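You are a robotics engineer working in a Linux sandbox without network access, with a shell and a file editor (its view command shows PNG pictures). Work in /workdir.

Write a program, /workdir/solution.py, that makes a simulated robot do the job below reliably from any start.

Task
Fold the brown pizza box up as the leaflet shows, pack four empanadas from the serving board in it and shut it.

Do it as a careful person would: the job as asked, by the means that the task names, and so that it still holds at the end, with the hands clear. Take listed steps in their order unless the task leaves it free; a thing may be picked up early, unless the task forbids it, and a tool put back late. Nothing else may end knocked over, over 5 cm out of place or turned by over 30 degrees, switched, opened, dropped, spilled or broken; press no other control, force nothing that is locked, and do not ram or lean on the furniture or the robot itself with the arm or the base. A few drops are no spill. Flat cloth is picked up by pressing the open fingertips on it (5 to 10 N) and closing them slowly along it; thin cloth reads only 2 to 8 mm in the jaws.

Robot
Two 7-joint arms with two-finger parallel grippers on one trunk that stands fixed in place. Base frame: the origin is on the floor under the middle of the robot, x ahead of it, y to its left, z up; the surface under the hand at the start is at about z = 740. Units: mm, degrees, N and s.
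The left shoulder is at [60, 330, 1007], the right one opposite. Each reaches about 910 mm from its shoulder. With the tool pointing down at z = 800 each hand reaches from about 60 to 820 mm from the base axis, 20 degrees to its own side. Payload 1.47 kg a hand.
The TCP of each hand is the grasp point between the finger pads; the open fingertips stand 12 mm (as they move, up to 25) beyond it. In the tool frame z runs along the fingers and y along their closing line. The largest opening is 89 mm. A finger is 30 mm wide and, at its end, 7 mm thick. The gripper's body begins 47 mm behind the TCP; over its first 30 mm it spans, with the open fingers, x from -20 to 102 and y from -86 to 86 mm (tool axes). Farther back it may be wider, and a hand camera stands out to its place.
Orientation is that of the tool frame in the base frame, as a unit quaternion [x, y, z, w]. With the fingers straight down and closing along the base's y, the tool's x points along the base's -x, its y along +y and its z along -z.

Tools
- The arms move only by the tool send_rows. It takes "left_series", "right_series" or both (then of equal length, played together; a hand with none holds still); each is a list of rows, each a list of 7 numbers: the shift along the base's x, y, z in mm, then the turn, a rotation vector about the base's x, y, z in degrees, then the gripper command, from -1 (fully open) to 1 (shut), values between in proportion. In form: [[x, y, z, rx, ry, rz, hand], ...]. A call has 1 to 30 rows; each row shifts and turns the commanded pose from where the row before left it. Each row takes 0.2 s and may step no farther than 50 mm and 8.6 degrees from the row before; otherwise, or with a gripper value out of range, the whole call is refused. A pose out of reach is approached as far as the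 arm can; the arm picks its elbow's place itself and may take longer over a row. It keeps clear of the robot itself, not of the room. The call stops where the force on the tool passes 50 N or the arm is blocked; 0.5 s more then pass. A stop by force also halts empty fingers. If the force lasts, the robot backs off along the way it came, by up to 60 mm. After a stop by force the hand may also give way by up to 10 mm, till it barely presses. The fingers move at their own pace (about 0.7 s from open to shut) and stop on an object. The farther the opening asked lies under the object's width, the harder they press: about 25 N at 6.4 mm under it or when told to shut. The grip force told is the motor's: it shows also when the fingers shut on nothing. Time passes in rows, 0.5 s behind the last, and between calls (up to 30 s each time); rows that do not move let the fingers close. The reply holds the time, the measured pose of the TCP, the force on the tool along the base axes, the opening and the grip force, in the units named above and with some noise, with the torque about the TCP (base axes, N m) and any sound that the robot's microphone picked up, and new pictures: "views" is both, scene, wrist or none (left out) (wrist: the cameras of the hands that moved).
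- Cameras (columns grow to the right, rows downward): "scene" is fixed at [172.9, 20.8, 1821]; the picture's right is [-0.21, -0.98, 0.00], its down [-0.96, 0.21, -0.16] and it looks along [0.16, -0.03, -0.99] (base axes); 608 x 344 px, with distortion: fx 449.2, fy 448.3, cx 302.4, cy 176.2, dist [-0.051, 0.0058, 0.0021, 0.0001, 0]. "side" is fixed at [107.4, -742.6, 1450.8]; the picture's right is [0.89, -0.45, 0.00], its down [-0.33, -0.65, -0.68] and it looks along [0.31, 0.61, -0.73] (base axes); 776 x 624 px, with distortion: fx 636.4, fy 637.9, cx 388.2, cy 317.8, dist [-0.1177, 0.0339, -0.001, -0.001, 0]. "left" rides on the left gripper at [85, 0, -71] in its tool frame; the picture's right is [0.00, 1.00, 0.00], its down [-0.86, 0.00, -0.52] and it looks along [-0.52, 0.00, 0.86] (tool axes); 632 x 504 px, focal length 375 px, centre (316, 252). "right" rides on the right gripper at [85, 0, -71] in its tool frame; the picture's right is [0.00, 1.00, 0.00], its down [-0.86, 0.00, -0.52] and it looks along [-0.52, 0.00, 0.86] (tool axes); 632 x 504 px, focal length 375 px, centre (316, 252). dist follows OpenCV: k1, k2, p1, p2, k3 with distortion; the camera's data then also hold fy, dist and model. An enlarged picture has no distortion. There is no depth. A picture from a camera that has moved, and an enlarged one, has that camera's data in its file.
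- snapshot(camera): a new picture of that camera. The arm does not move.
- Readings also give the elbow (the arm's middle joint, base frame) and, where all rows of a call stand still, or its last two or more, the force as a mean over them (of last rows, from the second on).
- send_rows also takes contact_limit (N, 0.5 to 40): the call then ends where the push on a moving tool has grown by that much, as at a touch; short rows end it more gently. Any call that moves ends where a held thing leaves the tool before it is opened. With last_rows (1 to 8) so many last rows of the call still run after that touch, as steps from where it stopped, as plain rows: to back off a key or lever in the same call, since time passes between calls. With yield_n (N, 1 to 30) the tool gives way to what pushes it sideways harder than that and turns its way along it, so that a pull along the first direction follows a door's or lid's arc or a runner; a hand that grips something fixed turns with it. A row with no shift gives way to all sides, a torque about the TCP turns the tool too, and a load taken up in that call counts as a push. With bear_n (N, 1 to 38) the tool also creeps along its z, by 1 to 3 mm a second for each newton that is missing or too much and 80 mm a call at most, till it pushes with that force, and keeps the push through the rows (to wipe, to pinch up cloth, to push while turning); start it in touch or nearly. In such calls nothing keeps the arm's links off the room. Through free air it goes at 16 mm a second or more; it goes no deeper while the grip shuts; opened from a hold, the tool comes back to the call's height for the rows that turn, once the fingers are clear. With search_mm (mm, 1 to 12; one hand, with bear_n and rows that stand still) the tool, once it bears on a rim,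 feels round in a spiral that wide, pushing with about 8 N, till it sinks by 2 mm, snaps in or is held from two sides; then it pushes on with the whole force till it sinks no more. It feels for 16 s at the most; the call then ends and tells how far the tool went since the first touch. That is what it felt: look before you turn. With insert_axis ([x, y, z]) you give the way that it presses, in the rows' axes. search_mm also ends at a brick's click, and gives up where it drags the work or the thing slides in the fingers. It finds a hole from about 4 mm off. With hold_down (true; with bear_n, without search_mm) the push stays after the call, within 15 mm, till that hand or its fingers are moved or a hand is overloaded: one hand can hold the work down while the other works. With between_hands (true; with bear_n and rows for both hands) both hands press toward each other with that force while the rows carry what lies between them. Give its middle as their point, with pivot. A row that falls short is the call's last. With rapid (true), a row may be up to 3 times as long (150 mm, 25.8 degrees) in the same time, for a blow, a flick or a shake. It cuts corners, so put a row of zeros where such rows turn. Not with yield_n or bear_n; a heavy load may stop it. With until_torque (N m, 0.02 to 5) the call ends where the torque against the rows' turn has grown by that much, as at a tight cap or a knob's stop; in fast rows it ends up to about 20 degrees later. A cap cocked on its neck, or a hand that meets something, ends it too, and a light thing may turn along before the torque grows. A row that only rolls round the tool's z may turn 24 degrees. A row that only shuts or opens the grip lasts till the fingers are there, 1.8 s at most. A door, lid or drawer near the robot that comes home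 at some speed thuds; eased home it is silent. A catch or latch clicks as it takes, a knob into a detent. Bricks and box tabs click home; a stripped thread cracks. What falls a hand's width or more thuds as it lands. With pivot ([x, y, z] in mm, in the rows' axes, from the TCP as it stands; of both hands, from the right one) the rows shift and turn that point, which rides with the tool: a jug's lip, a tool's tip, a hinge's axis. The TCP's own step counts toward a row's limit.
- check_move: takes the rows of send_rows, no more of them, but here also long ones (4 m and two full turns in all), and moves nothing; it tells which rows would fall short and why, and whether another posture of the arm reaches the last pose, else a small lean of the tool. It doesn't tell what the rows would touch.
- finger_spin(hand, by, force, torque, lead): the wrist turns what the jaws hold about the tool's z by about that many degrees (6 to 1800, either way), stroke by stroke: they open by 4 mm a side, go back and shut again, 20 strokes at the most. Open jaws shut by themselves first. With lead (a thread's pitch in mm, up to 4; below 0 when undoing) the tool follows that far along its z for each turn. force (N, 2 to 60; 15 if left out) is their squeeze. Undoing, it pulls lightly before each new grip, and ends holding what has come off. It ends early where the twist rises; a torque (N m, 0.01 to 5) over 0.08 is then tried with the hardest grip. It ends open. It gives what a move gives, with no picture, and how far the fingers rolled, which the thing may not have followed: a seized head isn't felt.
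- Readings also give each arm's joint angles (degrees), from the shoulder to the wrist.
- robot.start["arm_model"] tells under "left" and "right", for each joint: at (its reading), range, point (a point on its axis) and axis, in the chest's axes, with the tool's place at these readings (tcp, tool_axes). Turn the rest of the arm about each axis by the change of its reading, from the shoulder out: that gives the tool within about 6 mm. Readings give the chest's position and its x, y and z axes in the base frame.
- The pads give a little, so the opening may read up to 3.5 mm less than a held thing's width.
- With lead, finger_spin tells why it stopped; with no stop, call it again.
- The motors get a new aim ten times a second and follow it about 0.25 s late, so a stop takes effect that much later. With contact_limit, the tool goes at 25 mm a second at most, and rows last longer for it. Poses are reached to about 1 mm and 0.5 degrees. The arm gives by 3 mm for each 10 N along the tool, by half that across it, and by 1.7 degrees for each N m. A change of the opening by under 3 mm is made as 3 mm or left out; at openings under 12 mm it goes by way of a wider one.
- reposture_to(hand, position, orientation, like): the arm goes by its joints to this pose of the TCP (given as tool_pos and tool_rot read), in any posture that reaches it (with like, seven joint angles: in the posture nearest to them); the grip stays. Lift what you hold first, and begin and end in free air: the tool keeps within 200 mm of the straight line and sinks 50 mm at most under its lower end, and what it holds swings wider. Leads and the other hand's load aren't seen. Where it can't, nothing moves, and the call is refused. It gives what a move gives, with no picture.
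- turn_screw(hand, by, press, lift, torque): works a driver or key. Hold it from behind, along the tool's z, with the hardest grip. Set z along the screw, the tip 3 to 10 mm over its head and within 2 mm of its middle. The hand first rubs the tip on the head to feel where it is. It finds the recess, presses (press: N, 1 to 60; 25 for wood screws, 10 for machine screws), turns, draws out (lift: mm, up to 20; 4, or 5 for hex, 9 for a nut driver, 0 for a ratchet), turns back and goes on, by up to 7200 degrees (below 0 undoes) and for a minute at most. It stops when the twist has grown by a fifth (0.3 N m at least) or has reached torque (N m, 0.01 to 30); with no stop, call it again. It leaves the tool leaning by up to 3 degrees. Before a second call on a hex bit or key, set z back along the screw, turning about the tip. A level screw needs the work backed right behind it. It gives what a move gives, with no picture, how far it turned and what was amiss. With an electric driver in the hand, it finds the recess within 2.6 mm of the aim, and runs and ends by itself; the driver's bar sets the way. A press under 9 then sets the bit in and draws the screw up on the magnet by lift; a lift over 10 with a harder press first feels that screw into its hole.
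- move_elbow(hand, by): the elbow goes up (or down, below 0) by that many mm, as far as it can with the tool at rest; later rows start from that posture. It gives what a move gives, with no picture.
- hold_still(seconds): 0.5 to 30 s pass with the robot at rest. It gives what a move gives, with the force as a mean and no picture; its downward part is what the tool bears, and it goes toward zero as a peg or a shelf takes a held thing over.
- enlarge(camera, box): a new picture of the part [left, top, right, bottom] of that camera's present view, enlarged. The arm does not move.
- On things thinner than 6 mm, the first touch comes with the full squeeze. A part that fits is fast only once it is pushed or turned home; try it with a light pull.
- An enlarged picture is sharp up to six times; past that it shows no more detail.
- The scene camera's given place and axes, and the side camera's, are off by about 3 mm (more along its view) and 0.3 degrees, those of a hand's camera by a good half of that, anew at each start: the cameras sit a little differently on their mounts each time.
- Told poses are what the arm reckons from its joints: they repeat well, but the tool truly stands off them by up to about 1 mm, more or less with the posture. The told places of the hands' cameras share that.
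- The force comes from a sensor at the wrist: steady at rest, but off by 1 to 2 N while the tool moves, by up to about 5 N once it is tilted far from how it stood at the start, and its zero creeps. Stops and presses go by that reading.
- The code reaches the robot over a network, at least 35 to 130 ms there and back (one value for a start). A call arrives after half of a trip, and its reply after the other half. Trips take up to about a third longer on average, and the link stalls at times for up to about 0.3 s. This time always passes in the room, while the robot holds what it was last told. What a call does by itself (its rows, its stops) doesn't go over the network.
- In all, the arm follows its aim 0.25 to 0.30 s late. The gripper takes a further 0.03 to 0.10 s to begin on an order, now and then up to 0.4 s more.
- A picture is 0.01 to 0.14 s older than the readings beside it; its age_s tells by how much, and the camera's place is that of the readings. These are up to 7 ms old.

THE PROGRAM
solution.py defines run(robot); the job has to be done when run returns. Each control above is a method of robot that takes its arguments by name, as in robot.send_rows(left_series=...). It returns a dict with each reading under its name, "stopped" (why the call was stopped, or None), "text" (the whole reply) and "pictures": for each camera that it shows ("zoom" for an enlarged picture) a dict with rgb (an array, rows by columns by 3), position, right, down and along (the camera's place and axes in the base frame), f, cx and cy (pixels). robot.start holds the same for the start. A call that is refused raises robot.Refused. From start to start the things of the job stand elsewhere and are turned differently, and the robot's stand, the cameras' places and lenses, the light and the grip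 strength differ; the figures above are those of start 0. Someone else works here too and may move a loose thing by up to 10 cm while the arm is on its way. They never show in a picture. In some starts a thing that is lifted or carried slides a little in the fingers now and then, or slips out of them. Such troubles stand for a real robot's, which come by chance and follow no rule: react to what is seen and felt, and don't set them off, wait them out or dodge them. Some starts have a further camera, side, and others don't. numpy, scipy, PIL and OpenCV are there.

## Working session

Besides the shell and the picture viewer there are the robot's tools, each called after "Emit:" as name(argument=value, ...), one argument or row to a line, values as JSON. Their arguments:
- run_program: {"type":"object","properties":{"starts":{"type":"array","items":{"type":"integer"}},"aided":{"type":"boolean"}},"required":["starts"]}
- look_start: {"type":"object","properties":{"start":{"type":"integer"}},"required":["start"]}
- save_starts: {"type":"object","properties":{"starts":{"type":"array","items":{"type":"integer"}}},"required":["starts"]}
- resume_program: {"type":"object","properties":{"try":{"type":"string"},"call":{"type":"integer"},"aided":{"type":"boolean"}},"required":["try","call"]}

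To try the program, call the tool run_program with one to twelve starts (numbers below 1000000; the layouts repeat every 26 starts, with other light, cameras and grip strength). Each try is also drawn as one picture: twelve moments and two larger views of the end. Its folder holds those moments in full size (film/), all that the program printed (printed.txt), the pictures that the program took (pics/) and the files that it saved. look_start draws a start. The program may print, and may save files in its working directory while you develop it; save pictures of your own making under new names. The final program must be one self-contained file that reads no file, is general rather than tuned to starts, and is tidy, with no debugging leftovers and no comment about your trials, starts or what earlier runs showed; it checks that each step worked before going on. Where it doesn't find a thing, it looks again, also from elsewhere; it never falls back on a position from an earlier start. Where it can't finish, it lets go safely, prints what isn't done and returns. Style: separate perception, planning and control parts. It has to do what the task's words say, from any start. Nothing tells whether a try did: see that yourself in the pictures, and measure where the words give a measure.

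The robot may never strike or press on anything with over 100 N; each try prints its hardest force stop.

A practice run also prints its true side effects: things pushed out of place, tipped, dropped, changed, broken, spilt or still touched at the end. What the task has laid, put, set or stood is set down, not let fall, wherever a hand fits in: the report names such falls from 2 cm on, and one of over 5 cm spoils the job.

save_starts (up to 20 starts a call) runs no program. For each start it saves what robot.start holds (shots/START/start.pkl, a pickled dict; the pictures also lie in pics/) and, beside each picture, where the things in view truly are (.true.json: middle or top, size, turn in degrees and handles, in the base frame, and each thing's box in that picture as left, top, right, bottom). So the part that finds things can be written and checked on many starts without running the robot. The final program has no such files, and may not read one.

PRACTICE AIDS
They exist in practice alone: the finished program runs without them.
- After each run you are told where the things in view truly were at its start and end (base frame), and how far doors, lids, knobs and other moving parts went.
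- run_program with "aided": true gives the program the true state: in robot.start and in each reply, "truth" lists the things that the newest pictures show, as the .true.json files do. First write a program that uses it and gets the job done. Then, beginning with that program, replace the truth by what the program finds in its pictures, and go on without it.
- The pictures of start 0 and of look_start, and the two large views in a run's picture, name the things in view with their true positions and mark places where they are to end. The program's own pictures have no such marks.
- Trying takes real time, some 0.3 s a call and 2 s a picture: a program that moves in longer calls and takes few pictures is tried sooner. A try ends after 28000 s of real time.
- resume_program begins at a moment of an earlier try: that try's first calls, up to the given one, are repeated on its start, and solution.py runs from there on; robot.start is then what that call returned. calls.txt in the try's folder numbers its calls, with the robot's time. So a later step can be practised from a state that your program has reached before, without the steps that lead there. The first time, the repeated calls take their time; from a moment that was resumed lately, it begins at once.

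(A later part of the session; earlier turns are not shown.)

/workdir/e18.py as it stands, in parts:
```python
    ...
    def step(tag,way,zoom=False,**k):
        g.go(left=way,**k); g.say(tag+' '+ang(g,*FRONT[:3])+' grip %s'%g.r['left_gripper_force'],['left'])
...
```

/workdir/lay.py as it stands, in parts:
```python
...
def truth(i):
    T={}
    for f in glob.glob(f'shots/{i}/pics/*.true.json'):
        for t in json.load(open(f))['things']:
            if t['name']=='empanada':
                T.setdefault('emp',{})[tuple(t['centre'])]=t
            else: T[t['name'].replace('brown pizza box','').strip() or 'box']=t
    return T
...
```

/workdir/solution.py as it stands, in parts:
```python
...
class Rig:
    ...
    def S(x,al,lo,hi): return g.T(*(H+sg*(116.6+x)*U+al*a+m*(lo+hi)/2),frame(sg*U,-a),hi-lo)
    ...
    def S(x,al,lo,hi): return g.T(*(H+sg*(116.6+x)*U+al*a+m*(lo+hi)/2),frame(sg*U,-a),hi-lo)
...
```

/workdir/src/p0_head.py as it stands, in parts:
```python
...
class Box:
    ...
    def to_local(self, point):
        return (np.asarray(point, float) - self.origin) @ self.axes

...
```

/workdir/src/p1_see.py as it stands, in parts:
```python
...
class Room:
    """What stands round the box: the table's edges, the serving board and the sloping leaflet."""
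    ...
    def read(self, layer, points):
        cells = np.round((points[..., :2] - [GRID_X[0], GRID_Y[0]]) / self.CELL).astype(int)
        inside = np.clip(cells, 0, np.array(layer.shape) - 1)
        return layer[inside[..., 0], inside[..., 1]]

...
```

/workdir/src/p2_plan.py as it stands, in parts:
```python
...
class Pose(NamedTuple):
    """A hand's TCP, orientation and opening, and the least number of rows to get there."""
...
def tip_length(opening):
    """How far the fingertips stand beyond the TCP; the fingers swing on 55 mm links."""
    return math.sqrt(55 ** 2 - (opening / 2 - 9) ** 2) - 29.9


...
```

```bash
cd /workdir && cat > dev.py <<'EOF'


# ================= DEV WRAPPER =================
import sys, time, pickle, zlib, base64, traceback, builtins
STATE = None; STOP_AFTER = None; HOOK = None
np.set_printoptions(suppress=True, linewidth=250)
def log(*a):
    with open('log.txt', 'a') as f: f.write(' '.join(map(str, a)) + '\n')
def print(*a):
    log('PRINT', *a); builtins.print(*a)
TN = {'near side': 'right side', 'far side': 'left side', 'near front ear': 'right front ear', 'far front ear': 'left front ear',
      'near back ear': 'right back ear', 'far back ear': 'left back ear', 'near wing': 'right lid wing', 'far wing': 'left lid wing', 'flap': 'lid flap'}
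SH = {'near side': 'ns', 'far side': 'fs', 'near front ear': 'nfe', 'far front ear': 'ffe', 'near back ear': 'nbe', 'far back ear': 'fbe', 'near wing': 'nw', 'far wing': 'fw',
      'flap': 'flap', 'front wall': 'front', 'wall top': 'top', 'inner wall': 'inner', 'back wall': 'bw', 'lid': 'lid'}
def r1(v, n=0): return '[' + ' '.join('%.*f' % (n, x) for x in v) + ']'
class Proxy:
    def __init__(s, robot, n=0):
        s.r = robot; s.n = n; s.start = robot.start; s.Refused = robot.Refused; s.truth = {}; s.job = None; s.note(robot.start); s.t0 = time.time()
    def note(s, rep):
        s.fresh = {}
        for t in rep.get('truth') or []:
            if t['name'] == 'empanada': s.fresh.setdefault('emp', []).append(t)
            else: s.fresh[t['name'].replace('brown pizza box', '').strip() or 'box'] = t
        s.truth.update(s.fresh)
    def angles(s):
        return ' '.join('%s=%.0f' % (SH[k], s.fresh[TN.get(k, k)]['now']) for k in SH if TN.get(k, k) in s.fresh and abs(s.fresh[TN.get(k, k)].get('now') or 0) > 1.5)
    def __getattr__(s, name):
        def call(**k):
            where = '<'.join('%s' % f.name for f in reversed(traceback.extract_stack()[:-1]) if f.name not in ('move', 'call', 'run', 'carry_out', '<module>', '<listcomp>') and 'solution' in f.filename)[:40]
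            try: rep = getattr(s.r, name)(**k)
            except s.Refused as e:
                log('REFUSED', name, where, e); raise
            s.n += 1; s.note(rep)
            if name in ('snapshot', 'enlarge'): return rep
            hands = [h for h in HANDS if h + '_series' in k or k.get('hand') == h]
            out = '%d t%.0f %s %s' % (s.n, rep['clock'], name[:4] + ('*%d' % len(k[hands[0] + '_series']) if name == 'send_rows' else ''), where)
            box = s.job.box
            for h in HANDS:
                if h in hands or h in s.job.rig.holding:
                    p = np.array(rep[h + '_tool_pos']); R = Rotation.from_quat(rep[h + '_tool_rot']).as_matrix(); F = np.array(rep[h + '_ft_force'])
                    tip = p + R[:, 2] * tip_length(rep[h + '_opening'])
                    if box: tip, F = box.to_local(tip), F @ box.axes
                    out += ' |%s %s F%s o%.1f' % (h[0], r1(tip), r1(F), rep[h + '_opening']) + (' g%.1f' % rep[h + '_gripper_force'] if 1 < rep[h + '_gripper_force'] < 15 else '')
                    q = np.array(rep[h + '_joint angles']); a = s.job.rig.arms[h]; m = np.minimum(q - a.low, a.high - q)
                    if m.min() < 4: out += ' q%d!' % (m.argmin() + 1)
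            heard = re.findall('heard:.*', rep['text'])
            extra = rep['stopped'] or ('OUT OF REACH ' + rep['text'][:200] if 'out of reach' in rep['text'] else '')
            log(out, s.angles(), *heard, ('STOP ' + extra[:150]) if extra else '')
            return rep
        return call
HOLDERS = {'FRONT_HOLDER': FRONT_HOLDER, 'BACK_EAR_HOLDER': BACK_EAR_HOLDER, 'LID_HOLDER': LID_HOLDER}
class DevJob(Job):
    states = {}; fits = []
    def report(s, tag):
        P = s.rig.robot; b = s.box
        if b is None: return
        out = '  %d %s box(%.1f %.1f %.1f) ' % (P.n, tag, b['x'], b['y'], b['yaw']) + ' '.join('%s=%.0f' % (SH[k], b[k]) for k in SH if abs(b[k]) > 1.5)
        t = P.fresh.get('box')
        if t and abs(P.truth.get('lid', {}).get('now') or 0) < 45:
            out += ' TRUE(%.1f %.1f %.1f)' % (*t['centre'][:2], t['yaw'] % 360)
        log(out, '|| ' + P.angles() if P.fresh else '')
        s.fits.append((P.n, tag, dict(b.values), dict(s.eyes.mounts))); pickle.dump(s.fits, open('fits.pkl', 'wb'))
    def survey(s, *a, **k):
        try: return Job.survey(s, *a, **k)
        finally: s.report('survey'); s.save()
    def look(s, *a, **k):
        try: return Job.look(s, *a, **k)
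        finally: s.report('look')
    def calibrate(s):
        Job.calibrate(s); s.report('calib'); log('  mounts', {k: r1(v, 2) for k, v in s.eyes.mounts.items()}); s.save()
    def slide(s, movers, goal):
        log('  SLIDE to', goal['x'], goal['y'], goal['yaw']); Job.slide(s, movers, goal)
    def save(s):
        if s.box is None or s.room is None: return
        st = dict(box=s.box.values, mounts=s.eyes.mounts, tints=s.eyes.tints, locked=s.locked, room=s.room.__dict__, step=getattr(s, 'now', None), n=s.rig.robot.n,
                  told={h: tuple(p) for h, p in s.rig.told.items()}, holding={h: tuple(p) for h, p in s.rig.holding.items()}, holder=next((k for k, v in HOLDERS.items() if v is s.holder), None))
        s.states[st['n']] = base64.b64encode(zlib.compress(pickle.dumps(st))).decode(); pickle.dump(s.states, open('states.pkl', 'wb'))
    def load(s, st):
        s.box = Box(st['box']); s.eyes.mounts = st['mounts']; s.eyes.tints = st['tints']; s.locked = st['locked']; s.room = Room.__new__(Room); s.room.__dict__ = st['room']
        s.rig.told = {h: Pose(*p) for h, p in st['told'].items()}; s.rig.holding = {h: Pose(*p) for h, p in st['holding'].items()}; s.holder = HOLDERS.get(st['holder'])
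        s.rig.robot.n = st['n']; s.skip = st['step']
    def steps(s):
        steps = Job.steps(s); names = [t.name for t in steps]
        if STOP_AFTER: steps = steps[:1 + [STOP_AFTER in n for n in names].index(True)]
        if getattr(s, 'skip', None):
            steps = steps[names.index(s.skip):]
            if not s.rig.holding: s.survey()
            if steps[0].done(): steps = steps[1:]
        return steps
    def carry_out(s, step):
        s.now = step.name; log('STEP', step.name, 'call', s.rig.robot.n, 'wall %.0f' % (time.time() - s.rig.robot.t0))
        return Job.carry_out(s, step)
def run(robot):
    P = Proxy(robot); job = P.job = DevJob(P)
    if STATE: job.load(pickle.loads(zlib.decompress(base64.b64decode(STATE))))
    try: HOOK(job) if HOOK else job.run()
    except Exception:
        print(traceback.format_exc()[-900:])
EOF
cat > build.py <<'EOF'
"""build.py final | dev [stop=NAME] [resume=RUN:CALL] [hook=file]"""
import sys,glob,pickle
src=''.join(open(f).read() for f in sorted(glob.glob('src/p*.py')))
if sys.argv[1]!='final':
    o=dict(a.split('=',1) for a in sys.argv[2:]); src+=open('dev.py').read()
    if 'stop' in o: src+='\nSTOP_AFTER=%r\n'%o['stop']
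    if 'resume' in o:
        r,c=o['resume'].split(':'); d=glob.glob('runs/%s*'%r)[0]; S=pickle.load(open(d+'/states.pkl','rb'))
        if int(c) not in S: print('have',sorted(S)); sys.exit(1)
        src+='\nSTATE=%r\n'%S[int(c)]; print(d)
    if 'hook' in o: src+=open(o['hook']).read()
open('solution.py','w').write(src); compile(src,'solution.py','exec')
EOF
python3 build.py dev stop="back ears"
```

```text
(no output)
```

Emit:
run_program(
  starts=[0,4,15],
  aided=true,
)

```text
start 0: the program ran to its end; ended at 285 s after 144 calls; force stops 0; side effects: none; picture: runs/036_start0/film.png
truly, at the start (base frame, mm): brown pizza box middle [403.0, -128.0, 741.0], turned 168.0 degrees; empanada middle [354.0, 238.0, 766.0], turned 140.0 degrees; brown pizza box inside top [402.0, -130.0, 743.0], turned 168.0 degrees; empanada middle [411.0, 289.0, 766.0], turned 133.0 degrees; empanada middle [306.0, 179.0, 766.0], turned 135.0 degrees; empanada middle [455.0, 351.0, 766.0], turned 142.0 degrees; brown pizza box left front ear middle [567.0, -53.0, 741.0], turned to -0.0 degrees (shut 90.0, open 0.0); leaflet middle [724.0, -73.0, 873.0], turned -79.0 degrees; brown pizza box left side middle [545.0, -159.0, 741.0], turned to 0.0 degrees (shut 90.0, open 0.0); brown pizza box front wall middle [425.0, -25.0, 741.0], turned to -0.0 degrees (shut 90.0, open 0.0); brown pizza box wall top middle [430.0, 2.0, 741.0], turned to -0.0 degrees (shut 90.0, open 0.0); serving board middle [383.0, 266.0, 746.0], turned 138.0 degrees; brown pizza box inner wall middle [436.0, 28.0, 741.0], turned to -0.0 degrees (shut 90.0, open 0.0); brown pizza box left back ear middle [523.0, -261.0, 741.0], turned to 0.0 degrees (shut 90.0, open 0.0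); brown pizza box back wall middle [381.0, -232.0, 741.0], turned to -0.0 degrees (shut 90.0, open 0.0); brown pizza box right front ear middle [283.0, 7.0, 741.0], turned to -0.0 degrees (shut 90.0, open 0.0)
truly, at the end (base frame, mm): brown pizza box middle [403.0, -75.0, 742.0], turned -172.0 degrees; empanada middle [354.0, 238.0, 766.0], turned 140.0 degrees; brown pizza box inside top [403.0, -77.0, 743.0], turned -172.0 degrees; empanada middle [411.0, 289.0, 766.0], turned 133.0 degrees; empanada middle [306.0, 179.0, 766.0], turned 135.0 degrees; empanada middle [455.0, 351.0, 766.0], turned 142.0 degrees; brown pizza box front wall middle [389.0, 29.0, 742.0], turned to 0.0 degrees (shut 90.0, open 0.0); brown pizza box wall top middle [386.0, 57.0, 742.0], turned to -0.0 degrees (shut 90.0, open 0.0); brown pizza box inner wall middle [382.0, 83.0, 742.0], turned to 0.0 degrees (shut 90.0, open 0.0); brown pizza box left side middle [527.0, -59.0, 765.0], turned to 82.3 degrees (shut 90.0, open 0.0); brown pizza box right side middle [280.0, -92.0, 765.0], turned to 82.6 degrees (shut 90.0, open 0.0); brown pizza box left front ear middle [531.0, 44.0, 763.0], turned to -37.3 degrees (shut 90.0, open 0.0); brown pizza box right front ear middle [248.0, 6.0, 763.0], turned to -38.8 degrees (shut 90.0, open 0.0); brown pizza box left back ear middle [511.0, -144.0, 769.0], turned to 80.9 degrees (shut 90.0, open 0.0); brown pizza box right back ear middle [317.0, -171.0, 769.0], turned to 79.7 degrees (shut 90.0, open 0.0); brown pizza box back wall middle [417.0, -180.0, 742.0], turned to -0.0 degrees (shut 90.0, open 0.0)
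truly, parts that move: brown pizza box left front ear turns from 90 (shut) to 0 (open) degrees: -0 at the start, -78.4 to -0 on the way, -37.3 at the end; brown pizza box left side turns from 90 (shut) to 0 (open) degrees: 0 at the start, 0 to 161 on the way, 82.3 at the end; brown pizza box front wall turns from 90 (shut) to 0 (open) degrees: -0 at the start, -0 to -0 on the way, 0 at the end; brown pizza box wall top turns from 90 (shut) to 0 (open) degrees: -0 at the start, -0 to -0 on the way, -0 at the end; brown pizza box inner wall turns from 90 (shut) to 0 (open) degrees: -0 at the start, -0 to -0 on the way, 0 at the end; brown pizza box left back ear turns from 90 (shut) to 0 (open) degrees: 0 at the start, -78.3 to 80.9 on the way, 80.9 at the end; brown pizza box back wall turns from 90 (shut) to 0 (open) degrees: -0 at the start, -0 to -0 on the way, -0 at the end; brown pizza box right front ear turns from 90 (shut) to 0 (open) degrees: -0 at the start, -78.9 to -0 on the way, -38.8 at the end
The box is packed and shut.

start 4: the program ran to its end; ended at 294 s after 148 calls; force stops 0; side effects: none; picture: runs/036_start4/film.png
truly, at the start (base frame, mm): brown pizza box middle [492.0, -173.0, 741.0], turned 174.0 degrees; empanada middle [417.0, 116.0, 766.0], turned -81.0 degrees; brown pizza box inside top [491.0, -175.0, 743.0], turned 174.0 degrees; empanada middle [565.0, 151.0, 766.0], turned -79.0 degrees; empanada middle [345.0, 89.0, 766.0], turned -72.0 degrees; empanada middle [492.0, 127.0, 766.0], turned -74.0 degrees; brown pizza box back wall middle [480.0, -278.0, 741.0], turned to -0.0 degrees (shut 90.0, open 0.0); serving board middle [453.0, 120.0, 746.0], turned -76.0 degrees; brown pizza box left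 back ear middle [625.0, -293.0, 741.0], turned to 0.0 degrees (shut 90.0, open 0.0); brown pizza box left side middle [636.0, -188.0, 741.0], turned to 0.0 degrees (shut 90.0, open 0.0); brown pizza box lid middle [470.0, -378.0, 741.0], turned to 0.0 degrees (shut 90.0, open 0.0); brown pizza box left lid wing middle [604.0, -396.0, 741.0], turned to 0.0 degrees (shut 90.0, open 0.0); brown pizza box front wall middle [503.0, -68.0, 741.0], turned to -0.0 degrees (shut 90.0, open 0.0); brown pizza box inner wall middle [509.0, -14.0, 741.0], turned to -0.0 degrees (shut 90.0, open 0.0); brown pizza box right back ear middle [336.0, -262.0, 741.0], turned to 0.0 degrees (shut 90.0, open 0.0); leaflet middle [795.0, -342.0, 873.0], turned -92.0 degrees
truly, at the end (base frame, mm): brown pizza box middle [457.0, -168.0, 742.0], turned -165.0 degrees; empanada middle [417.0, 116.0, 766.0], turned -81.0 degrees; brown pizza box inside top [457.0, -170.0, 743.0], turned -165.0 degrees; empanada middle [565.0, 151.0, 766.0], turned -79.0 degrees; empanada middle [345.0, 89.0, 766.0], turned -72.0 degrees; empanada middle [492.0, 127.0, 766.0], turned -74.0 degrees; brown pizza box front wall middle [430.0, -66.0, 742.0], turned to 0.1 degrees (shut 90.0, open 0.0); brown pizza box wall top middle [423.0, -39.0, 742.0], turned to 0.0 degrees (shut 90.0, open 0.0); brown pizza box inner wall middle [416.0, -14.0, 742.0], turned to 0.0 degrees (shut 90.0, open 0.0); brown pizza box left side middle [578.0, -136.0, 765.0], turned to 81.9 degrees (shut 90.0, open 0.0); brown pizza box left front ear middle [567.0, -33.0, 763.0], turned to -34.9 degrees (shut 90.0, open 0.0); brown pizza box right side middle [337.0, -200.0, 765.0], turned to 82.4 degrees (shut 90.0, open 0.0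); brown pizza box right front ear middle [293.0, -107.0, 763.0], turned to -37.4 degrees (shut 90.0, open 0.0); brown pizza box left back ear middle [574.0, -223.0, 769.0], turned to 79.0 degrees (shut 90.0, open 0.0); brown pizza box right back ear middle [384.0, -273.0, 769.0], turned to 80.2 degrees (shut 90.0, open 0.0); brown pizza box back wall middle [484.0, -270.0, 742.0], turned to -0.1 degrees (shut 90.0, open 0.0)
truly, parts that move: brown pizza box back wall turns from 90 (shut) to 0 (open) degrees: -0 at the start, -0.1 to -0 on the way, -0.1 at the end; brown pizza box left back ear turns from 90 (shut) to 0 (open) degrees: 0 at the start, -77.2 to 79.1 on the way, 79 at the end; brown pizza box left side turns from 90 (shut) to 0 (open) degrees: 0 at the start, 0 to 160.7 on the way, 81.9 at the end; brown pizza box lid turns from 90 (shut) to 0 (open) degrees: 0 at the start, 0 to 0 on the way, 0 at the end; brown pizza box left lid wing turns from 90 (shut) to 0 (open) degrees: 0 at the start, 0 to 0 on the way, 0 at the end; brown pizza box front wall turns from 90 (shut) to 0 (open) degrees: -0 at the start, -0 to 0.1 on the way, 0.1 at the end; brown pizza box inner wall turns from 90 (shut) to 0 (open) degrees: -0 at the start, -0 to -0 on the way, 0 at the end; brown pizza box right back ear turns from 90 (shut) to 0 (open) degrees: 0 at the start, -78.9 to 80.3 on the way, 80.2 at the end
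The box is packed and shut.

start 15: the program ran to its end; ended at 227 s after 106 calls; force stops 0; side effects: none; picture: runs/036_start15/film.png
truly, at the start (base frame, mm): brown pizza box middle [424.0, -174.0, 741.0], turned -175.0 degrees; empanada middle [411.0, 253.0, 766.0], turned -144.0 degrees; brown pizza box inside top [424.0, -176.0, 743.0], turned -175.0 degrees; empanada middle [355.0, 305.0, 766.0], turned -135.0 degrees; empanada middle [455.0, 190.0, 766.0], turned -137.0 degrees; empanada middle [508.0, 136.0, 766.0], turned -142.0 degrees; brown pizza box left side middle [569.0, -161.0, 741.0], turned to 0.0 degrees (shut 90.0, open 0.0); brown pizza box back wall middle [434.0, -279.0, 741.0], turned to -0.0 degrees (shut 90.0, open 0.0); brown pizza box left back ear middle [578.0, -266.0, 741.0], turned to 0.0 degrees (shut 90.0, open 0.0); brown pizza box front wall middle [415.0, -68.0, 741.0], turned to -0.0 degrees (shut 90.0, open 0.0); brown pizza box left front ear middle [560.0, -54.0, 741.0], turned to -0.0 degrees (shut 90.0, open 0.0); brown pizza box wall top middle [412.0, -41.0, 741.0], turned to -0.0 degrees (shut 90.0, open 0.0); serving board middle [431.0, 223.0, 746.0], turned -139.0 degrees; brown pizza box inner wall middle [410.0, -15.0, 741.0], turned to -0.0 degrees (shut 90.0, open 0.0); brown pizza box lid middle [442.0, -379.0, 741.0], turned to 0.0 degrees (shut 90.0, open 0.0); brown pizza box right side middle [279.0, -187.0, 741.0], turned to 0.0 degrees (shut 90.0, open 0.0)
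truly, at the end (base frame, mm): brown pizza box middle [461.0, -147.0, 742.0], turned -170.0 degrees; empanada middle [411.0, 253.0, 766.0], turned -144.0 degrees; brown pizza box inside top [461.0, -148.0, 743.0], turned -170.0 degrees; empanada middle [355.0, 305.0, 766.0], turned -135.0 degrees; empanada middle [455.0, 190.0, 766.0], turned -137.0 degrees; empanada middle [508.0, 136.0, 766.0], turned -142.0 degrees; brown pizza box front wall middle [442.0, -43.0, 742.0], turned to 0.0 degrees (shut 90.0, open 0.0); brown pizza box wall top middle [437.0, -16.0, 742.0], turned to -0.0 degrees (shut 90.0, open 0.0); brown pizza box inner wall middle [432.0, 11.0, 742.0], turned to 0.0 degrees (shut 90.0, open 0.0); brown pizza box right side middle [338.0, -169.0, 765.0], turned to 82.6 degrees (shut 90.0, open 0.0); brown pizza box left side middle [584.0, -124.0, 765.0], turned to 81.6 degrees (shut 90.0, open 0.0); brown pizza box left front ear middle [581.0, -21.0, 763.0], turned to -33.2 degrees (shut 90.0, open 0.0); brown pizza box right front ear middle [302.0, -73.0, 763.0], turned to -38.8 degrees (shut 90.0, open 0.0); brown pizza box right back ear middle [379.0, -245.0, 769.0], turned to 81.0 degrees (shut 90.0, open 0.0); brown pizza box left back ear middle [573.0, -211.0, 769.0], turned to 79.5 degrees (shut 90.0, open 0.0); brown pizza box back wall middle [480.0, -251.0, 742.0], turned to -0.0 degrees (shut 90.0, open 0.0)
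truly, parts that move: brown pizza box left side turns from 90 (shut) to 0 (open) degrees: 0 at the start, 0 to 160.7 on the way, 81.6 at the end; brown pizza box back wall turns from 90 (shut) to 0 (open) degrees: -0 at the start, -0 to -0 on the way, -0 at the end; brown pizza box left back ear turns from 90 (shut) to 0 (open) degrees: 0 at the start, -77.1 to 79.5 on the way, 79.5 at the end; brown pizza box front wall turns from 90 (shut) to 0 (open) degrees: -0 at the start, -0 to -0 on the way, 0 at the end; brown pizza box left front ear turns from 90 (shut) to 0 (open) degrees: -0 at the start, -77.1 to -0 on the way, -33.2 at the end; brown pizza box wall top turns from 90 (shut) to 0 (open) degrees: -0 at the start, -0 to -0 on the way, -0 at the end; brown pizza box inner wall turns from 90 (shut) to 0 (open) degrees: -0 at the start, -0 to -0 on the way, 0 at the end; brown pizza box lid turns from 90 (shut) to 0 (open) degrees: 0 at the start, 0 to 0 on the way, 0 at the end
The box is packed and shut.
```

```bash
cd /workdir && cat runs/036_start0/log.txt | cut -c1-215
```

```text
STEP folding the far side up call 0 wall 0
1 t3 repo travel<survey<survey |l [470 173 1173] F[0 0 -0] o88.8  
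2 t8 repo travel<survey<survey |r [470 -333 1173] F[0 0 0] o88.8  
  4 survey box(402.8 -129.3 168.1) fs=4 fbe=3 TRUE(403.0 -128.0 168.0) || 
  SLIDE to 370.0 -130.0 176.0
5 t12 send*1 travel<travel<approach<slide<slide<place |l [-2 -314 422] F[-1 -0 0] o0.0  
6 t14 repo travel<travel<approach<slide<slide<place |l [-0 -158 194] F[0 1 0] o0.0  
  7 look box(402.6 -129.3 168.1) fs=2 fbe=3 TRUE(403.0 -128.0 168.0) || 
8 t15 send*3 approach<slide<slide<place |l [0 -158 74] F[1 1 0] o0.0  
9 t19 send*14 approach<slide<slide<place |l [0 -158 9] F[1 1 -0] o0.0  
10 t20 send*1 travel<travel<approach<slide<slide<place |r [-108 189 421] F[0 -0 0] o0.0  
11 t22 repo travel<travel<approach<slide<slide<place |r [1 201 193] F[0 0 0] o0.0  
  12 look box(402.0 -128.0 168.2) fs=2 fbe=3 TRUE(403.0 -128.0 168.0) || 
13 t24 send*3 approach<slide<slide<place |r [-0 199 73] F[-1 0 -0] o0.0  
14 t27 send*14 approach<slide<slide<place |r [-0 199 7] F[-0 -0 0] o0.0  
15 t34 send*29 slide<slide<place |l [53 -148 135] F[0 1 -0] o0.0 |r [3 206 133] F[0 0 0] o0.0  
16 t35 send*1 travel<survey<survey<place |l [0 -159 147] F[1 0 0] o88.4  
17 t37 repo travel<survey<survey<place |l [-8 -306 434] F[-1 0 -0] o88.4  
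18 t39 send*1 travel<survey<survey<place |r [-1 199 146] F[0 0 0] o88.8  
19 t40 repo travel<survey<survey<place |r [-44 201 434] F[0 0 0] o88.8  
  21 survey box(388.8 -131.7 171.1) fs=2 fbe=4 TRUE(389.0 -131.0 171.0) || 
  SLIDE to 370.0 -90.0 176.0
22 t43 send*1 travel<travel<approach<slide<slide<place |l [37 -307 422] F[-1 -0 -0] o0.0  
23 t45 repo travel<travel<approach<slide<slide<place |l [1 -158 194] F[1 -0 -0] o0.0  
  24 look box(388.9 -131.9 171.2) fs=2 fbe=3 TRUE(389.0 -131.0 171.0) || 
25 t46 send*3 approach<slide<slide<place |l [0 -158 75] F[1 0 -0] o0.0  
26 t49 send*14 approach<slide<slide<place |l [-0 -158 9] F[0 0 -0] o0.0  
27 t51 send*1 travel<travel<approach<slide<slide<place |r [-42 200 421] F[-0 0 0] o0.0  
28 t53 repo travel<travel<approach<slide<slide<place |r [-0 200 193] F[0 0 0] o0.0  
  29 look box(388.1 -130.4 171.2) fs=2 TRUE(389.0 -131.0 171.0) || 
30 t54 send*3 approach<slide<slide<place |r [0 200 73] F[0 0 -0] o0.0  
31 t58 send*14 approach<slide<slide<place |r [-0 199 7] F[-0 0 0] o0.0  
32 t64 send*30 slide<slide<place |l [37 -195 135] F[1 0 0] o0.0 |r [8 162 133] F[-0 0 0] o0.0  
33 t66 send*1 travel<survey<survey<place |l [-0 -159 147] F[1 0 -0] o88.4  
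34 t68 repo travel<survey<survey<place |l [-11 -265 433] F[-1 -0 0] o88.4  
35 t69 send*1 travel<survey<survey<place |r [1 200 145] F[-0 0 0] o88.4  
36 t71 repo travel<survey<survey<place |r [-47 240 433] F[0 0 0] o88.4  
  38 survey box(375.6 -95.9 174.9) fs=2 fbe=4 TRUE(376.0 -95.0 175.0) || 
39 t73 repo travel<travel<calibrate<calibrate<place |r [0 255 170] F[-0 0 0] o88.4  
  40 look box(374.9 -94.0 175.0) fs=2 TRUE(376.0 -95.0 175.0) || 
41 t76 repo travel<travel<calibrate<calibrate<place |r [-105 110 200] F[0 0 0] o88.4  
  42 look box(376.3 -94.2 174.9) fs=2 TRUE(376.0 -95.0 175.0) || 
43 t78 repo travel<travel<calibrate<calibrate<place |r [0 -110 169] F[0 0 0] o88.4  
  44 look box(377.2 -91.7 175.0) fs=2 TRUE(376.0 -95.0 175.0) || 
45 t82 repo travel<calibrate<calibrate<place |r [-44 238 433] F[0 1 -0] o88.4  
46 t83 repo travel<travel<calibrate<calibrate<place |l [0 -120 169] F[0 0 -1] o88.4  
  47 look box(375.7 -96.5 174.9) fs=2 TRUE(376.0 -95.0 175.0) || 
48 t86 repo travel<travel<calibrate<calibrate<place |l [-95 -80 200] F[0 0 -0] o88.4  
  49 look box(375.0 -91.6 174.9) fs=2 TRUE(376.0 -95.0 175.0) || 
50 t89 repo travel<travel<calibrate<calibrate<place |l [0 -50 190] F[0 0 -1] o88.4  
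  51 look box(379.3 -91.2 174.9) fs=2 TRUE(376.0 -95.0 175.0) || 
52 t93 repo travel<calibrate<calibrate<place |l [3 -266 434] F[-1 -0 0] o88.4  
  52 calib box(376.7 -93.6 174.6) fs=2 TRUE(376.0 -95.0 175.0) || 
  mounts {'left': '[1.00 -0.48 -1.11 0.30 0.04 0.36]', 'right': '[-0.00 0.39 -0.50 -0.09 -0.09 0.35]'}
53 t99 repo travel<travel<approach<hold<fold_side |l [62 -15 192] F[-0 0 0] o88.4  
  54 look box(377.6 -93.4 174.6) fs=2 TRUE(376.0 -95.0 175.0) || 
55 t100 send*3 approach<hold<fold_side |l [62 -15 74] F[1 0 0] o88.4  
56 t104 send*14 approach<hold<fold_side |l [62 -16 7] F[0 0 0] o88.4  
57 t106 send*9 hold<hold<fold_side |l [62 -15 3] F[4 -3 26] o89.2 g1.5  
58 t108 send*5 hold<hold<fold_side |l [62 -15 3] F[4 -4 30] o89.2  
59 t110 send*1 travel<travel<lift_edge<fold_side |l [62 -15 3] F[4 -4 30] o89.2 g1.5 |r [-45 239 422] F[0 0 0] o0.0  
60 t112 repo travel<travel<lift_edge<fold_side |l [62 -15 3] F[4 -4 30] o89.2 g1.7 |r [-191 10 131] F[0 0 0] o0.0  
  61 look box(375.8 -91.8 174.5)  TRUE(376.0 -95.0 175.0) || 
62 t114 send*4 lift_edge<fold_side |l [60 -14 3] F[4 -4 30] o89.2 g1.2 |r [-193 10 5] F[-0 0 0] o0.0  
63 t117 send*13 lift_edge<fold_side |l [60 -14 3] F[4 -4 30] o89.2 g1.7 |r [-185 10 1] F[-5 -0 3] o0.0  
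64 t118 send*3 lift_edge<fold_side |l [60 -14 3] F[4 -4 30] o89.2 g1.5 |r [-184 10 1] F[-12 -1 2] o0.0  
65 t119 send*1 lift_edge<fold_side |l [60 -13 3] F[4 -4 30] o89.2 g1.6 |r [-184 10 1] F[-14 -0 2] o0.0  
66 t122 send*12 lift_edge<fold_side |l [61 -13 3] F[5 -4 30] o89.2 g1.8 |r [-166 12 39] F[-11 3 6] o0.0 fs=51 
67 t127 send*23 fold_side |l [60 -13 3] F[4 -4 29] o89.2 g1.8 |r [-82 10 26] F[9 8 29] o0.0 fs=151 ffe=-39 fbe=-39 
68 t128 send*3 fold_side |l [60 -13 3] F[4 -4 29] o89.2 g1.3 |r [-79 10 18] F[9 5 23] o0.0 fs=161 ffe=-78 fbe=-78 
69 t133 send*21 fold_side |l [60 -13 3] F[4 -3 29] o89.2 g1.1 |r [-162 10 46] F[0 0 0] o0.0 fs=82 ffe=-37 fbe=-38 
70 t135 send*3 fold_side |l [60 -13 3] F[4 -3 29] o89.2 g1.8 |r [-172 11 151] F[0 0 0] o0.0 fs=82 ffe=-37 fbe=-38 
71 t137 send*7 release<fold_side |l [60 -14 132] F[-0 1 -0] o88.4 fs=82 ffe=-37 fbe=-38 
72 t142 repo travel<survey<survey |l [2 -267 433] F[-0 -0 0] o88.4 fs=82 ffe=-37 fbe=-38 
73 t144 send*1 travel<survey<survey |r [-172 11 163] F[-0 0 0] o88.8 fs=82 ffe=-37 fbe=-38 
74 t146 repo travel<survey<survey |r [-47 239 434] F[-0 0 0] o88.8  
  76 survey box(376.1 -95.1 174.2) fs=83 ffe=-38 fbe=-38 TRUE(375.0 -96.0 174.0) || 
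STEP folding the near side up call 76 wall 302
77 t149 repo travel<travel<approach<hold<fold_side |l [-62 -15 193] F[1 -0 -0] o88.4 fs=82 ffe=-37 fbe=-38 
  78 look box(376.3 -94.6 174.0) fs=82 ffe=-38 fbe=-38 TRUE(375.0 -96.0 174.0) || fs=82 ffe=-37 fbe=-38
79 t151 send*4 approach<hold<fold_side |l [-62 -15 73] F[0 1 0] o88.4 fs=82 ffe=-37 fbe=-38 
80 t154 send*14 approach<hold<fold_side |l [-62 -15 7] F[0 0 -0] o88.4 fs=82 ffe=-37 fbe=-38 
81 t157 send*9 hold<hold<fold_side |l [-62 -15 3] F[4 -3 23] o89.2 g1.4 fs=82 ffe=-37 fbe=-38 
82 t158 send*5 hold<hold<fold_side |l [-62 -15 3] F[7 -4 30] o89.2 g1.5 fs=82 ffe=-37 fbe=-38 
83 t160 send*1 travel<travel<lift_edge<fold_side |l [-62 -15 3] F[6 -4 30] o89.2 g2.2 |r [-49 238 422] F[0 0 0] o0.0 fs=82 ffe=-37 fbe=-38 
84 t165 repo travel<travel<lift_edge<fold_side |l [-62 -15 3] F[7 -4 30] o89.2 g1.9 |r [192 10 131] F[-0 0 0] o0.0 fs=82 ffe=-37 fbe=-38 
  85 look box(377.1 -93.0 174.2) fs=82 ffe=-38 fbe=-38 TRUE(375.0 -96.0 174.0) || fs=82 ffe=-37 fbe=-38
86 t166 send*4 lift_edge<fold_side |l [-61 -13 3] F[6 -4 30] o89.2 g1.6 |r [192 10 5] F[0 0 0] o0.0 fs=82 ffe=-37 fbe=-38 
87 t170 send*13 lift_edge<fold_side |l [-63 -13 3] F[3 -3 30] o89.2 g1.9 |r [184 11 1] F[11 0 4] o0.0 fs=82 ffe=-37 fbe=-38 
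88 t171 send*2 lift_edge<fold_side |l [-65 -13 3] F[1 -3 28] o89.5 g1.6 |r [182 12 1] F[12 0 2] o0.0 fs=82 ffe=-37 fbe=-38 
89 t172 send*1 lift_edge<fold_side |l [-65 -13 3] F[-0 -3 28] o89.5 g1.9 |r [182 12 1] F[14 1 2] o0.0 fs=82 ffe=-37 fbe=-38 
90 t175 send*13 lift_edge<fold_side |l [-67 -13 3] F[-1 -3 29] o89.5 g2.7 |r [157 11 40] F[0 0 0] o0.0 ns=7 fs=82 ffe=-37 fbe=-38 
91 t176 send*4 lift_edge<fold_side |l [-67 -13 3] F[-2 -3 29] o89.5 g2.6 |r [192 10 130] F[0 0 0] o0.0 ns=7 fs=82 ffe=-37 fbe=-38 
92 t177 repo travel<travel<lift_edge<fold_side |l [-67 -13 3] F[-1 -3 29] o89.5 g2.5 |r [192 10 130] F[0 0 0] o0.0 ns=7 fs=82 ffe=-37 fbe=-38 
  93 look box(382.7 -95.6 174.7) ns=7 fs=82 ffe=-38 fbe=-38 TRUE(381.0 -99.0 175.0) || ns=7 fs=82 ffe=-37 fbe=-38
94 t179 send*4 lift_edge<fold_side |l [-61 -14 3] F[-1 -3 29] o89.5 g2.9 |r [192 10 5] F[0 0 0] o0.0 ns=7 fs=82 ffe=-37 fbe=-38 
95 t182 send*13 lift_edge<fold_side |l [-61 -14 3] F[-2 -3 28] o89.5 g2.2 |r [186 10 1] F[16 -2 4] o0.0 ns=7 fs=82 ffe=-37 fbe=-38 
96 t185 send*11 lift_edge<fold_side |l [-62 -14 3] F[-3 -3 29] o89.5 g2.3 |r [165 10 33] F[8 1 4] o0.0 ns=56 fs=82 ffe=-37 fbe=-38 
97 t190 send*24 fold_side |l [-62 -14 3] F[-2 -3 30] o89.5 g2.2 |r [78 9 19] F[-1 5 16] o0.0 ns=160 fs=82 nfe=-75 ffe=-37 nbe=-75 fbe=-38 
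98 t192 send*3 fold_side |l [-62 -14 3] F[-3 -3 30] o89.5 g2.2 |r [78 9 17] F[1 7 24] o0.0 ns=162 fs=82 nfe=-79 ffe=-37 nbe=-79 fbe=-38 
99 t197 send*21 fold_side |l [-62 -14 3] F[-2 -3 30] o89.5 g3.1 |r [161 9 46] F[-0 0 0] o0.0 ns=83 fs=82 nfe=-39 ffe=-37 nbe=-39 fbe=-38 
100 t198 send*3 fold_side |l [-62 -14 3] F[-3 -3 30] o89.5 g2.1 |r [172 9 151] F[0 -0 1] o0.0 ns=83 fs=82 nfe=-39 ffe=-37 nbe=-39 fbe=-38 
101 t200 send*7 release<fold_side |l [-55 -15 126] F[0 0 -0] o88.4 ns=83 fs=82 nfe=-39 ffe=-37 nbe=-39 fbe=-38 
102 t202 repo travel<survey<survey |l [5 -271 434] F[-1 0 -0] o88.4 ns=83 fs=82 nfe=-39 nbe=-39 
103 t204 send*1 travel<survey<survey |r [171 9 163] F[0 0 0] o88.8 ns=83 fs=82 nfe=-39 nbe=-39 
104 t209 repo travel<survey<survey |r [-41 234 434] F[0 0 0] o88.8  
  106 survey box(379.4 -97.6 175.0) ns=83 fs=83 nfe=-41 ffe=-38 nbe=-39 fbe=-38 TRUE(378.0 -99.0 175.0) || 
STEP folding the back ears in call 106 wall 483
  SLIDE to 410.0 -70.0 192.0
107 t212 send*1 travel<travel<approach<slide<slide<place |l [1 -276 422] F[-1 -0 0] o0.0  
108 t214 repo travel<travel<approach<slide<slide<place |l [-0 -158 195] F[1 0 1] o0.0 ns=83 fs=82 nfe=-39 ffe=-37 fbe=-38 
  109 look box(379.8 -97.7 175.0) ns=82 fs=83 nfe=-41 ffe=-39 nbe=-39 fbe=-37 TRUE(378.0 -99.0 175.0) || ns=83 fs=82 nfe=-39 ffe=-37 fbe=-38
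110 t215 send*4 approach<slide<slide<place |l [0 -158 74] F[0 0 0] o0.0 ns=83 fs=82 nfe=-39 ffe=-37 fbe=-38 
111 t218 send*14 approach<slide<slide<place |l [0 -158 9] F[1 0 -0] o0.0 ns=83 fs=82 nfe=-39 ffe=-37 fbe=-38 
112 t220 send*1 travel<travel<approach<slide<slide<place |r [-43 236 422] F[0 0 0] o0.0 ns=83 fs=82 nfe=-39 ffe=-37 fbe=-38 
113 t222 repo travel<travel<approach<slide<slide<place |r [-0 200 193] F[0 0 0] o0.0 ns=83 fs=82 nfe=-39 ffe=-37 
  114 look box(378.9 -98.1 175.0) ns=83 fs=83 nfe=-39 ffe=-38 nbe=-40 fbe=-38 TRUE(378.0 -99.0 175.0) || ns=83 fs=82 nfe=-39 ffe=-37
115 t223 send*3 approach<slide<slide<place |r [0 199 74] F[0 -0 0] o0.0 nfe=-39 ffe=-37 
116 t227 send*14 approach<slide<slide<place |r [1 199 7] F[0 0 0] o0.0 nfe=-39 ffe=-37 
117 t233 send*30 slide<slide<place |l [18 -182 6] F[1 0 0] o0.0 |r [-87 160 5] F[0 0 0] o0.0 nfe=-39 ffe=-37 fbe=-38 
118 t235 send*4 slide<slide<place |l [19 -182 134] F[1 0 0] o0.0 |r [-87 161 133] F[0 0 -0] o0.0 nfe=-39 ffe=-37 fbe=-38 
119 t236 send*1 travel<survey<survey<place |l [1 -160 146] F[1 0 0] o88.8 nfe=-39 ffe=-37 fbe=-38 
120 t238 repo travel<survey<survey<place |l [-71 -235 433] F[-0 -0 -0] o88.8 ns=83 fs=82 nbe=-39 fbe=-38 
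121 t240 send*1 travel<survey<survey<place |r [0 200 146] F[0 -0 0] o88.4 ns=83 fs=82 nbe=-39 fbe=-38 
122 t242 repo travel<survey<survey<place |r [35 261 434] F[0 0 0] o88.4  
  124 survey box(404.0 -74.8 187.2) ns=83 fs=83 nfe=-40 ffe=-38 nbe=-40 fbe=-37 TRUE(403.0 -76.0 187.0) || 
125 t244 repo travel<travel<approach<hold<fold_ears |l [0 -60 195] F[1 0 0] o88.8 ns=83 fs=82 nfe=-39 ffe=-37 nbe=-39 fbe=-38 
  126 look box(405.4 -76.5 187.3) ns=82 fs=83 nfe=-39 ffe=-38 nbe=-40 fbe=-38 TRUE(403.0 -76.0 187.0) || ns=83 fs=82 nfe=-39 ffe=-37 nbe=-39 fbe=-38
127 t246 send*3 approach<hold<fold_ears |l [-0 -59 77] F[1 0 0] o88.8 ns=83 fs=82 nfe=-39 ffe=-37 nbe=-39 fbe=-38 
128 t249 send*14 approach<hold<fold_ears |l [-1 -60 11] F[1 0 -0] o88.8 ns=83 fs=82 nfe=-39 ffe=-37 nbe=-39 fbe=-38 
129 t252 send*9 hold<hold<fold_ears |l [-0 -60 6] F[3 -2 24] o89.2 ns=83 fs=82 nfe=-39 ffe=-37 nbe=-39 fbe=-38 
130 t253 send*5 hold<hold<fold_ears |l [-0 -60 6] F[5 -3 29] o89.2 ns=83 fs=82 nfe=-39 ffe=-37 nbe=-39 fbe=-38 
131 t255 send*1 travel<travel<fold_ears |l [-0 -60 6] F[5 -3 29] o89.2 |r [9 261 422] F[0 0 0] o0.0 ns=83 fs=82 nfe=-39 ffe=-37 nbe=-39 fbe=-38 
132 t257 repo travel<travel<fold_ears |l [-0 -60 6] F[5 -3 29] o89.2 |r [179 90 150] F[0 0 0] o0.0 ns=83 fs=82 nfe=-39 ffe=-37 nbe=-39 fbe=-38 
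  133 look box(404.1 -74.6 187.4) ns=82 fs=83 nfe=-39 ffe=-38 nbe=-40 fbe=-38 TRUE(403.0 -76.0 187.0) || ns=83 fs=82 nfe=-39 ffe=-37 nbe=-39 fbe=-38
134 t264 send*30 fold_ears |l [-2 -57 6] F[5 -4 31] o89.2 g1.2 |r [95 116 8] F[0 0 0] o0.0 ns=83 fs=82 ffe=-37 nbe=80 
135 t266 send*4 fold_ears |l [-2 -57 6] F[5 -4 30] o89.2 |r [95 117 150] F[0 0 0] o0.0 ns=83 fs=82 nfe=-39 ffe=-37 nbe=80 
136 t268 repo travel<travel<fold_ears |l [-2 -57 6] F[5 -3 30] o89.2 |r [-178 90 150] F[-0 -0 0] o0.0 ns=83 fs=82 nfe=-39 ffe=-37 fbe=-38 
  137 look box(402.1 -72.6 187.0) ns=82 fs=82 nfe=-39 ffe=-38 nbe=83 fbe=-39 TRUE(403.0 -76.0 187.0) || ns=83 fs=82 nfe=-39 ffe=-37 fbe=-38
138 t275 send*30 fold_ears |l [-3 -55 6] F[5 -3 30] o89.2 g1.4 |r [-96 116 8] F[0 -0 0] o0.0 ns=83 fs=82 ffe=-37 fbe=81 
139 t276 send*4 fold_ears |l [-3 -55 6] F[5 -3 30] o89.2 g1.2 |r [-95 116 151] F[0 0 0] o0.0 ns=83 fs=82 nfe=-39 ffe=-37 nbe=80 fbe=81 
140 t278 send*1 travel<survey<survey |l [-3 -55 6] F[5 -3 30] o89.2 |r [-95 116 162] F[0 0 0] o88.4 ns=83 fs=82 nfe=-39 ffe=-37 nbe=80 fbe=81 
141 t280 repo travel<survey<survey |l [-3 -55 6] F[5 -3 30] o89.2 g1.7 |r [12 261 433] F[0 0 0] o88.4 ns=83 fs=82 nfe=-39 ffe=-37 nbe=80 fbe=81 
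  142 survey box(404.4 -75.5 187.2) ns=83 fs=83 nfe=-39 ffe=-37 nbe=84 fbe=83 TRUE(403.0 -76.0 187.0) || ns=83 fs=82 nfe=-39 ffe=-37 nbe=80 fbe=81
143 t282 send*7 release<let_go |l [-1 -58 135] F[1 0 0] o88.8 ns=83 fs=82 nfe=-39 ffe=-37 nbe=80 fbe=81 
144 t285 send*11 let_go |l [-1 -73 273] F[0 -0 0] o88.8 ns=83 fs=82 nfe=-39 ffe=-37 nbe=80 fbe=81 
PRINT The box is packed and shut.
```

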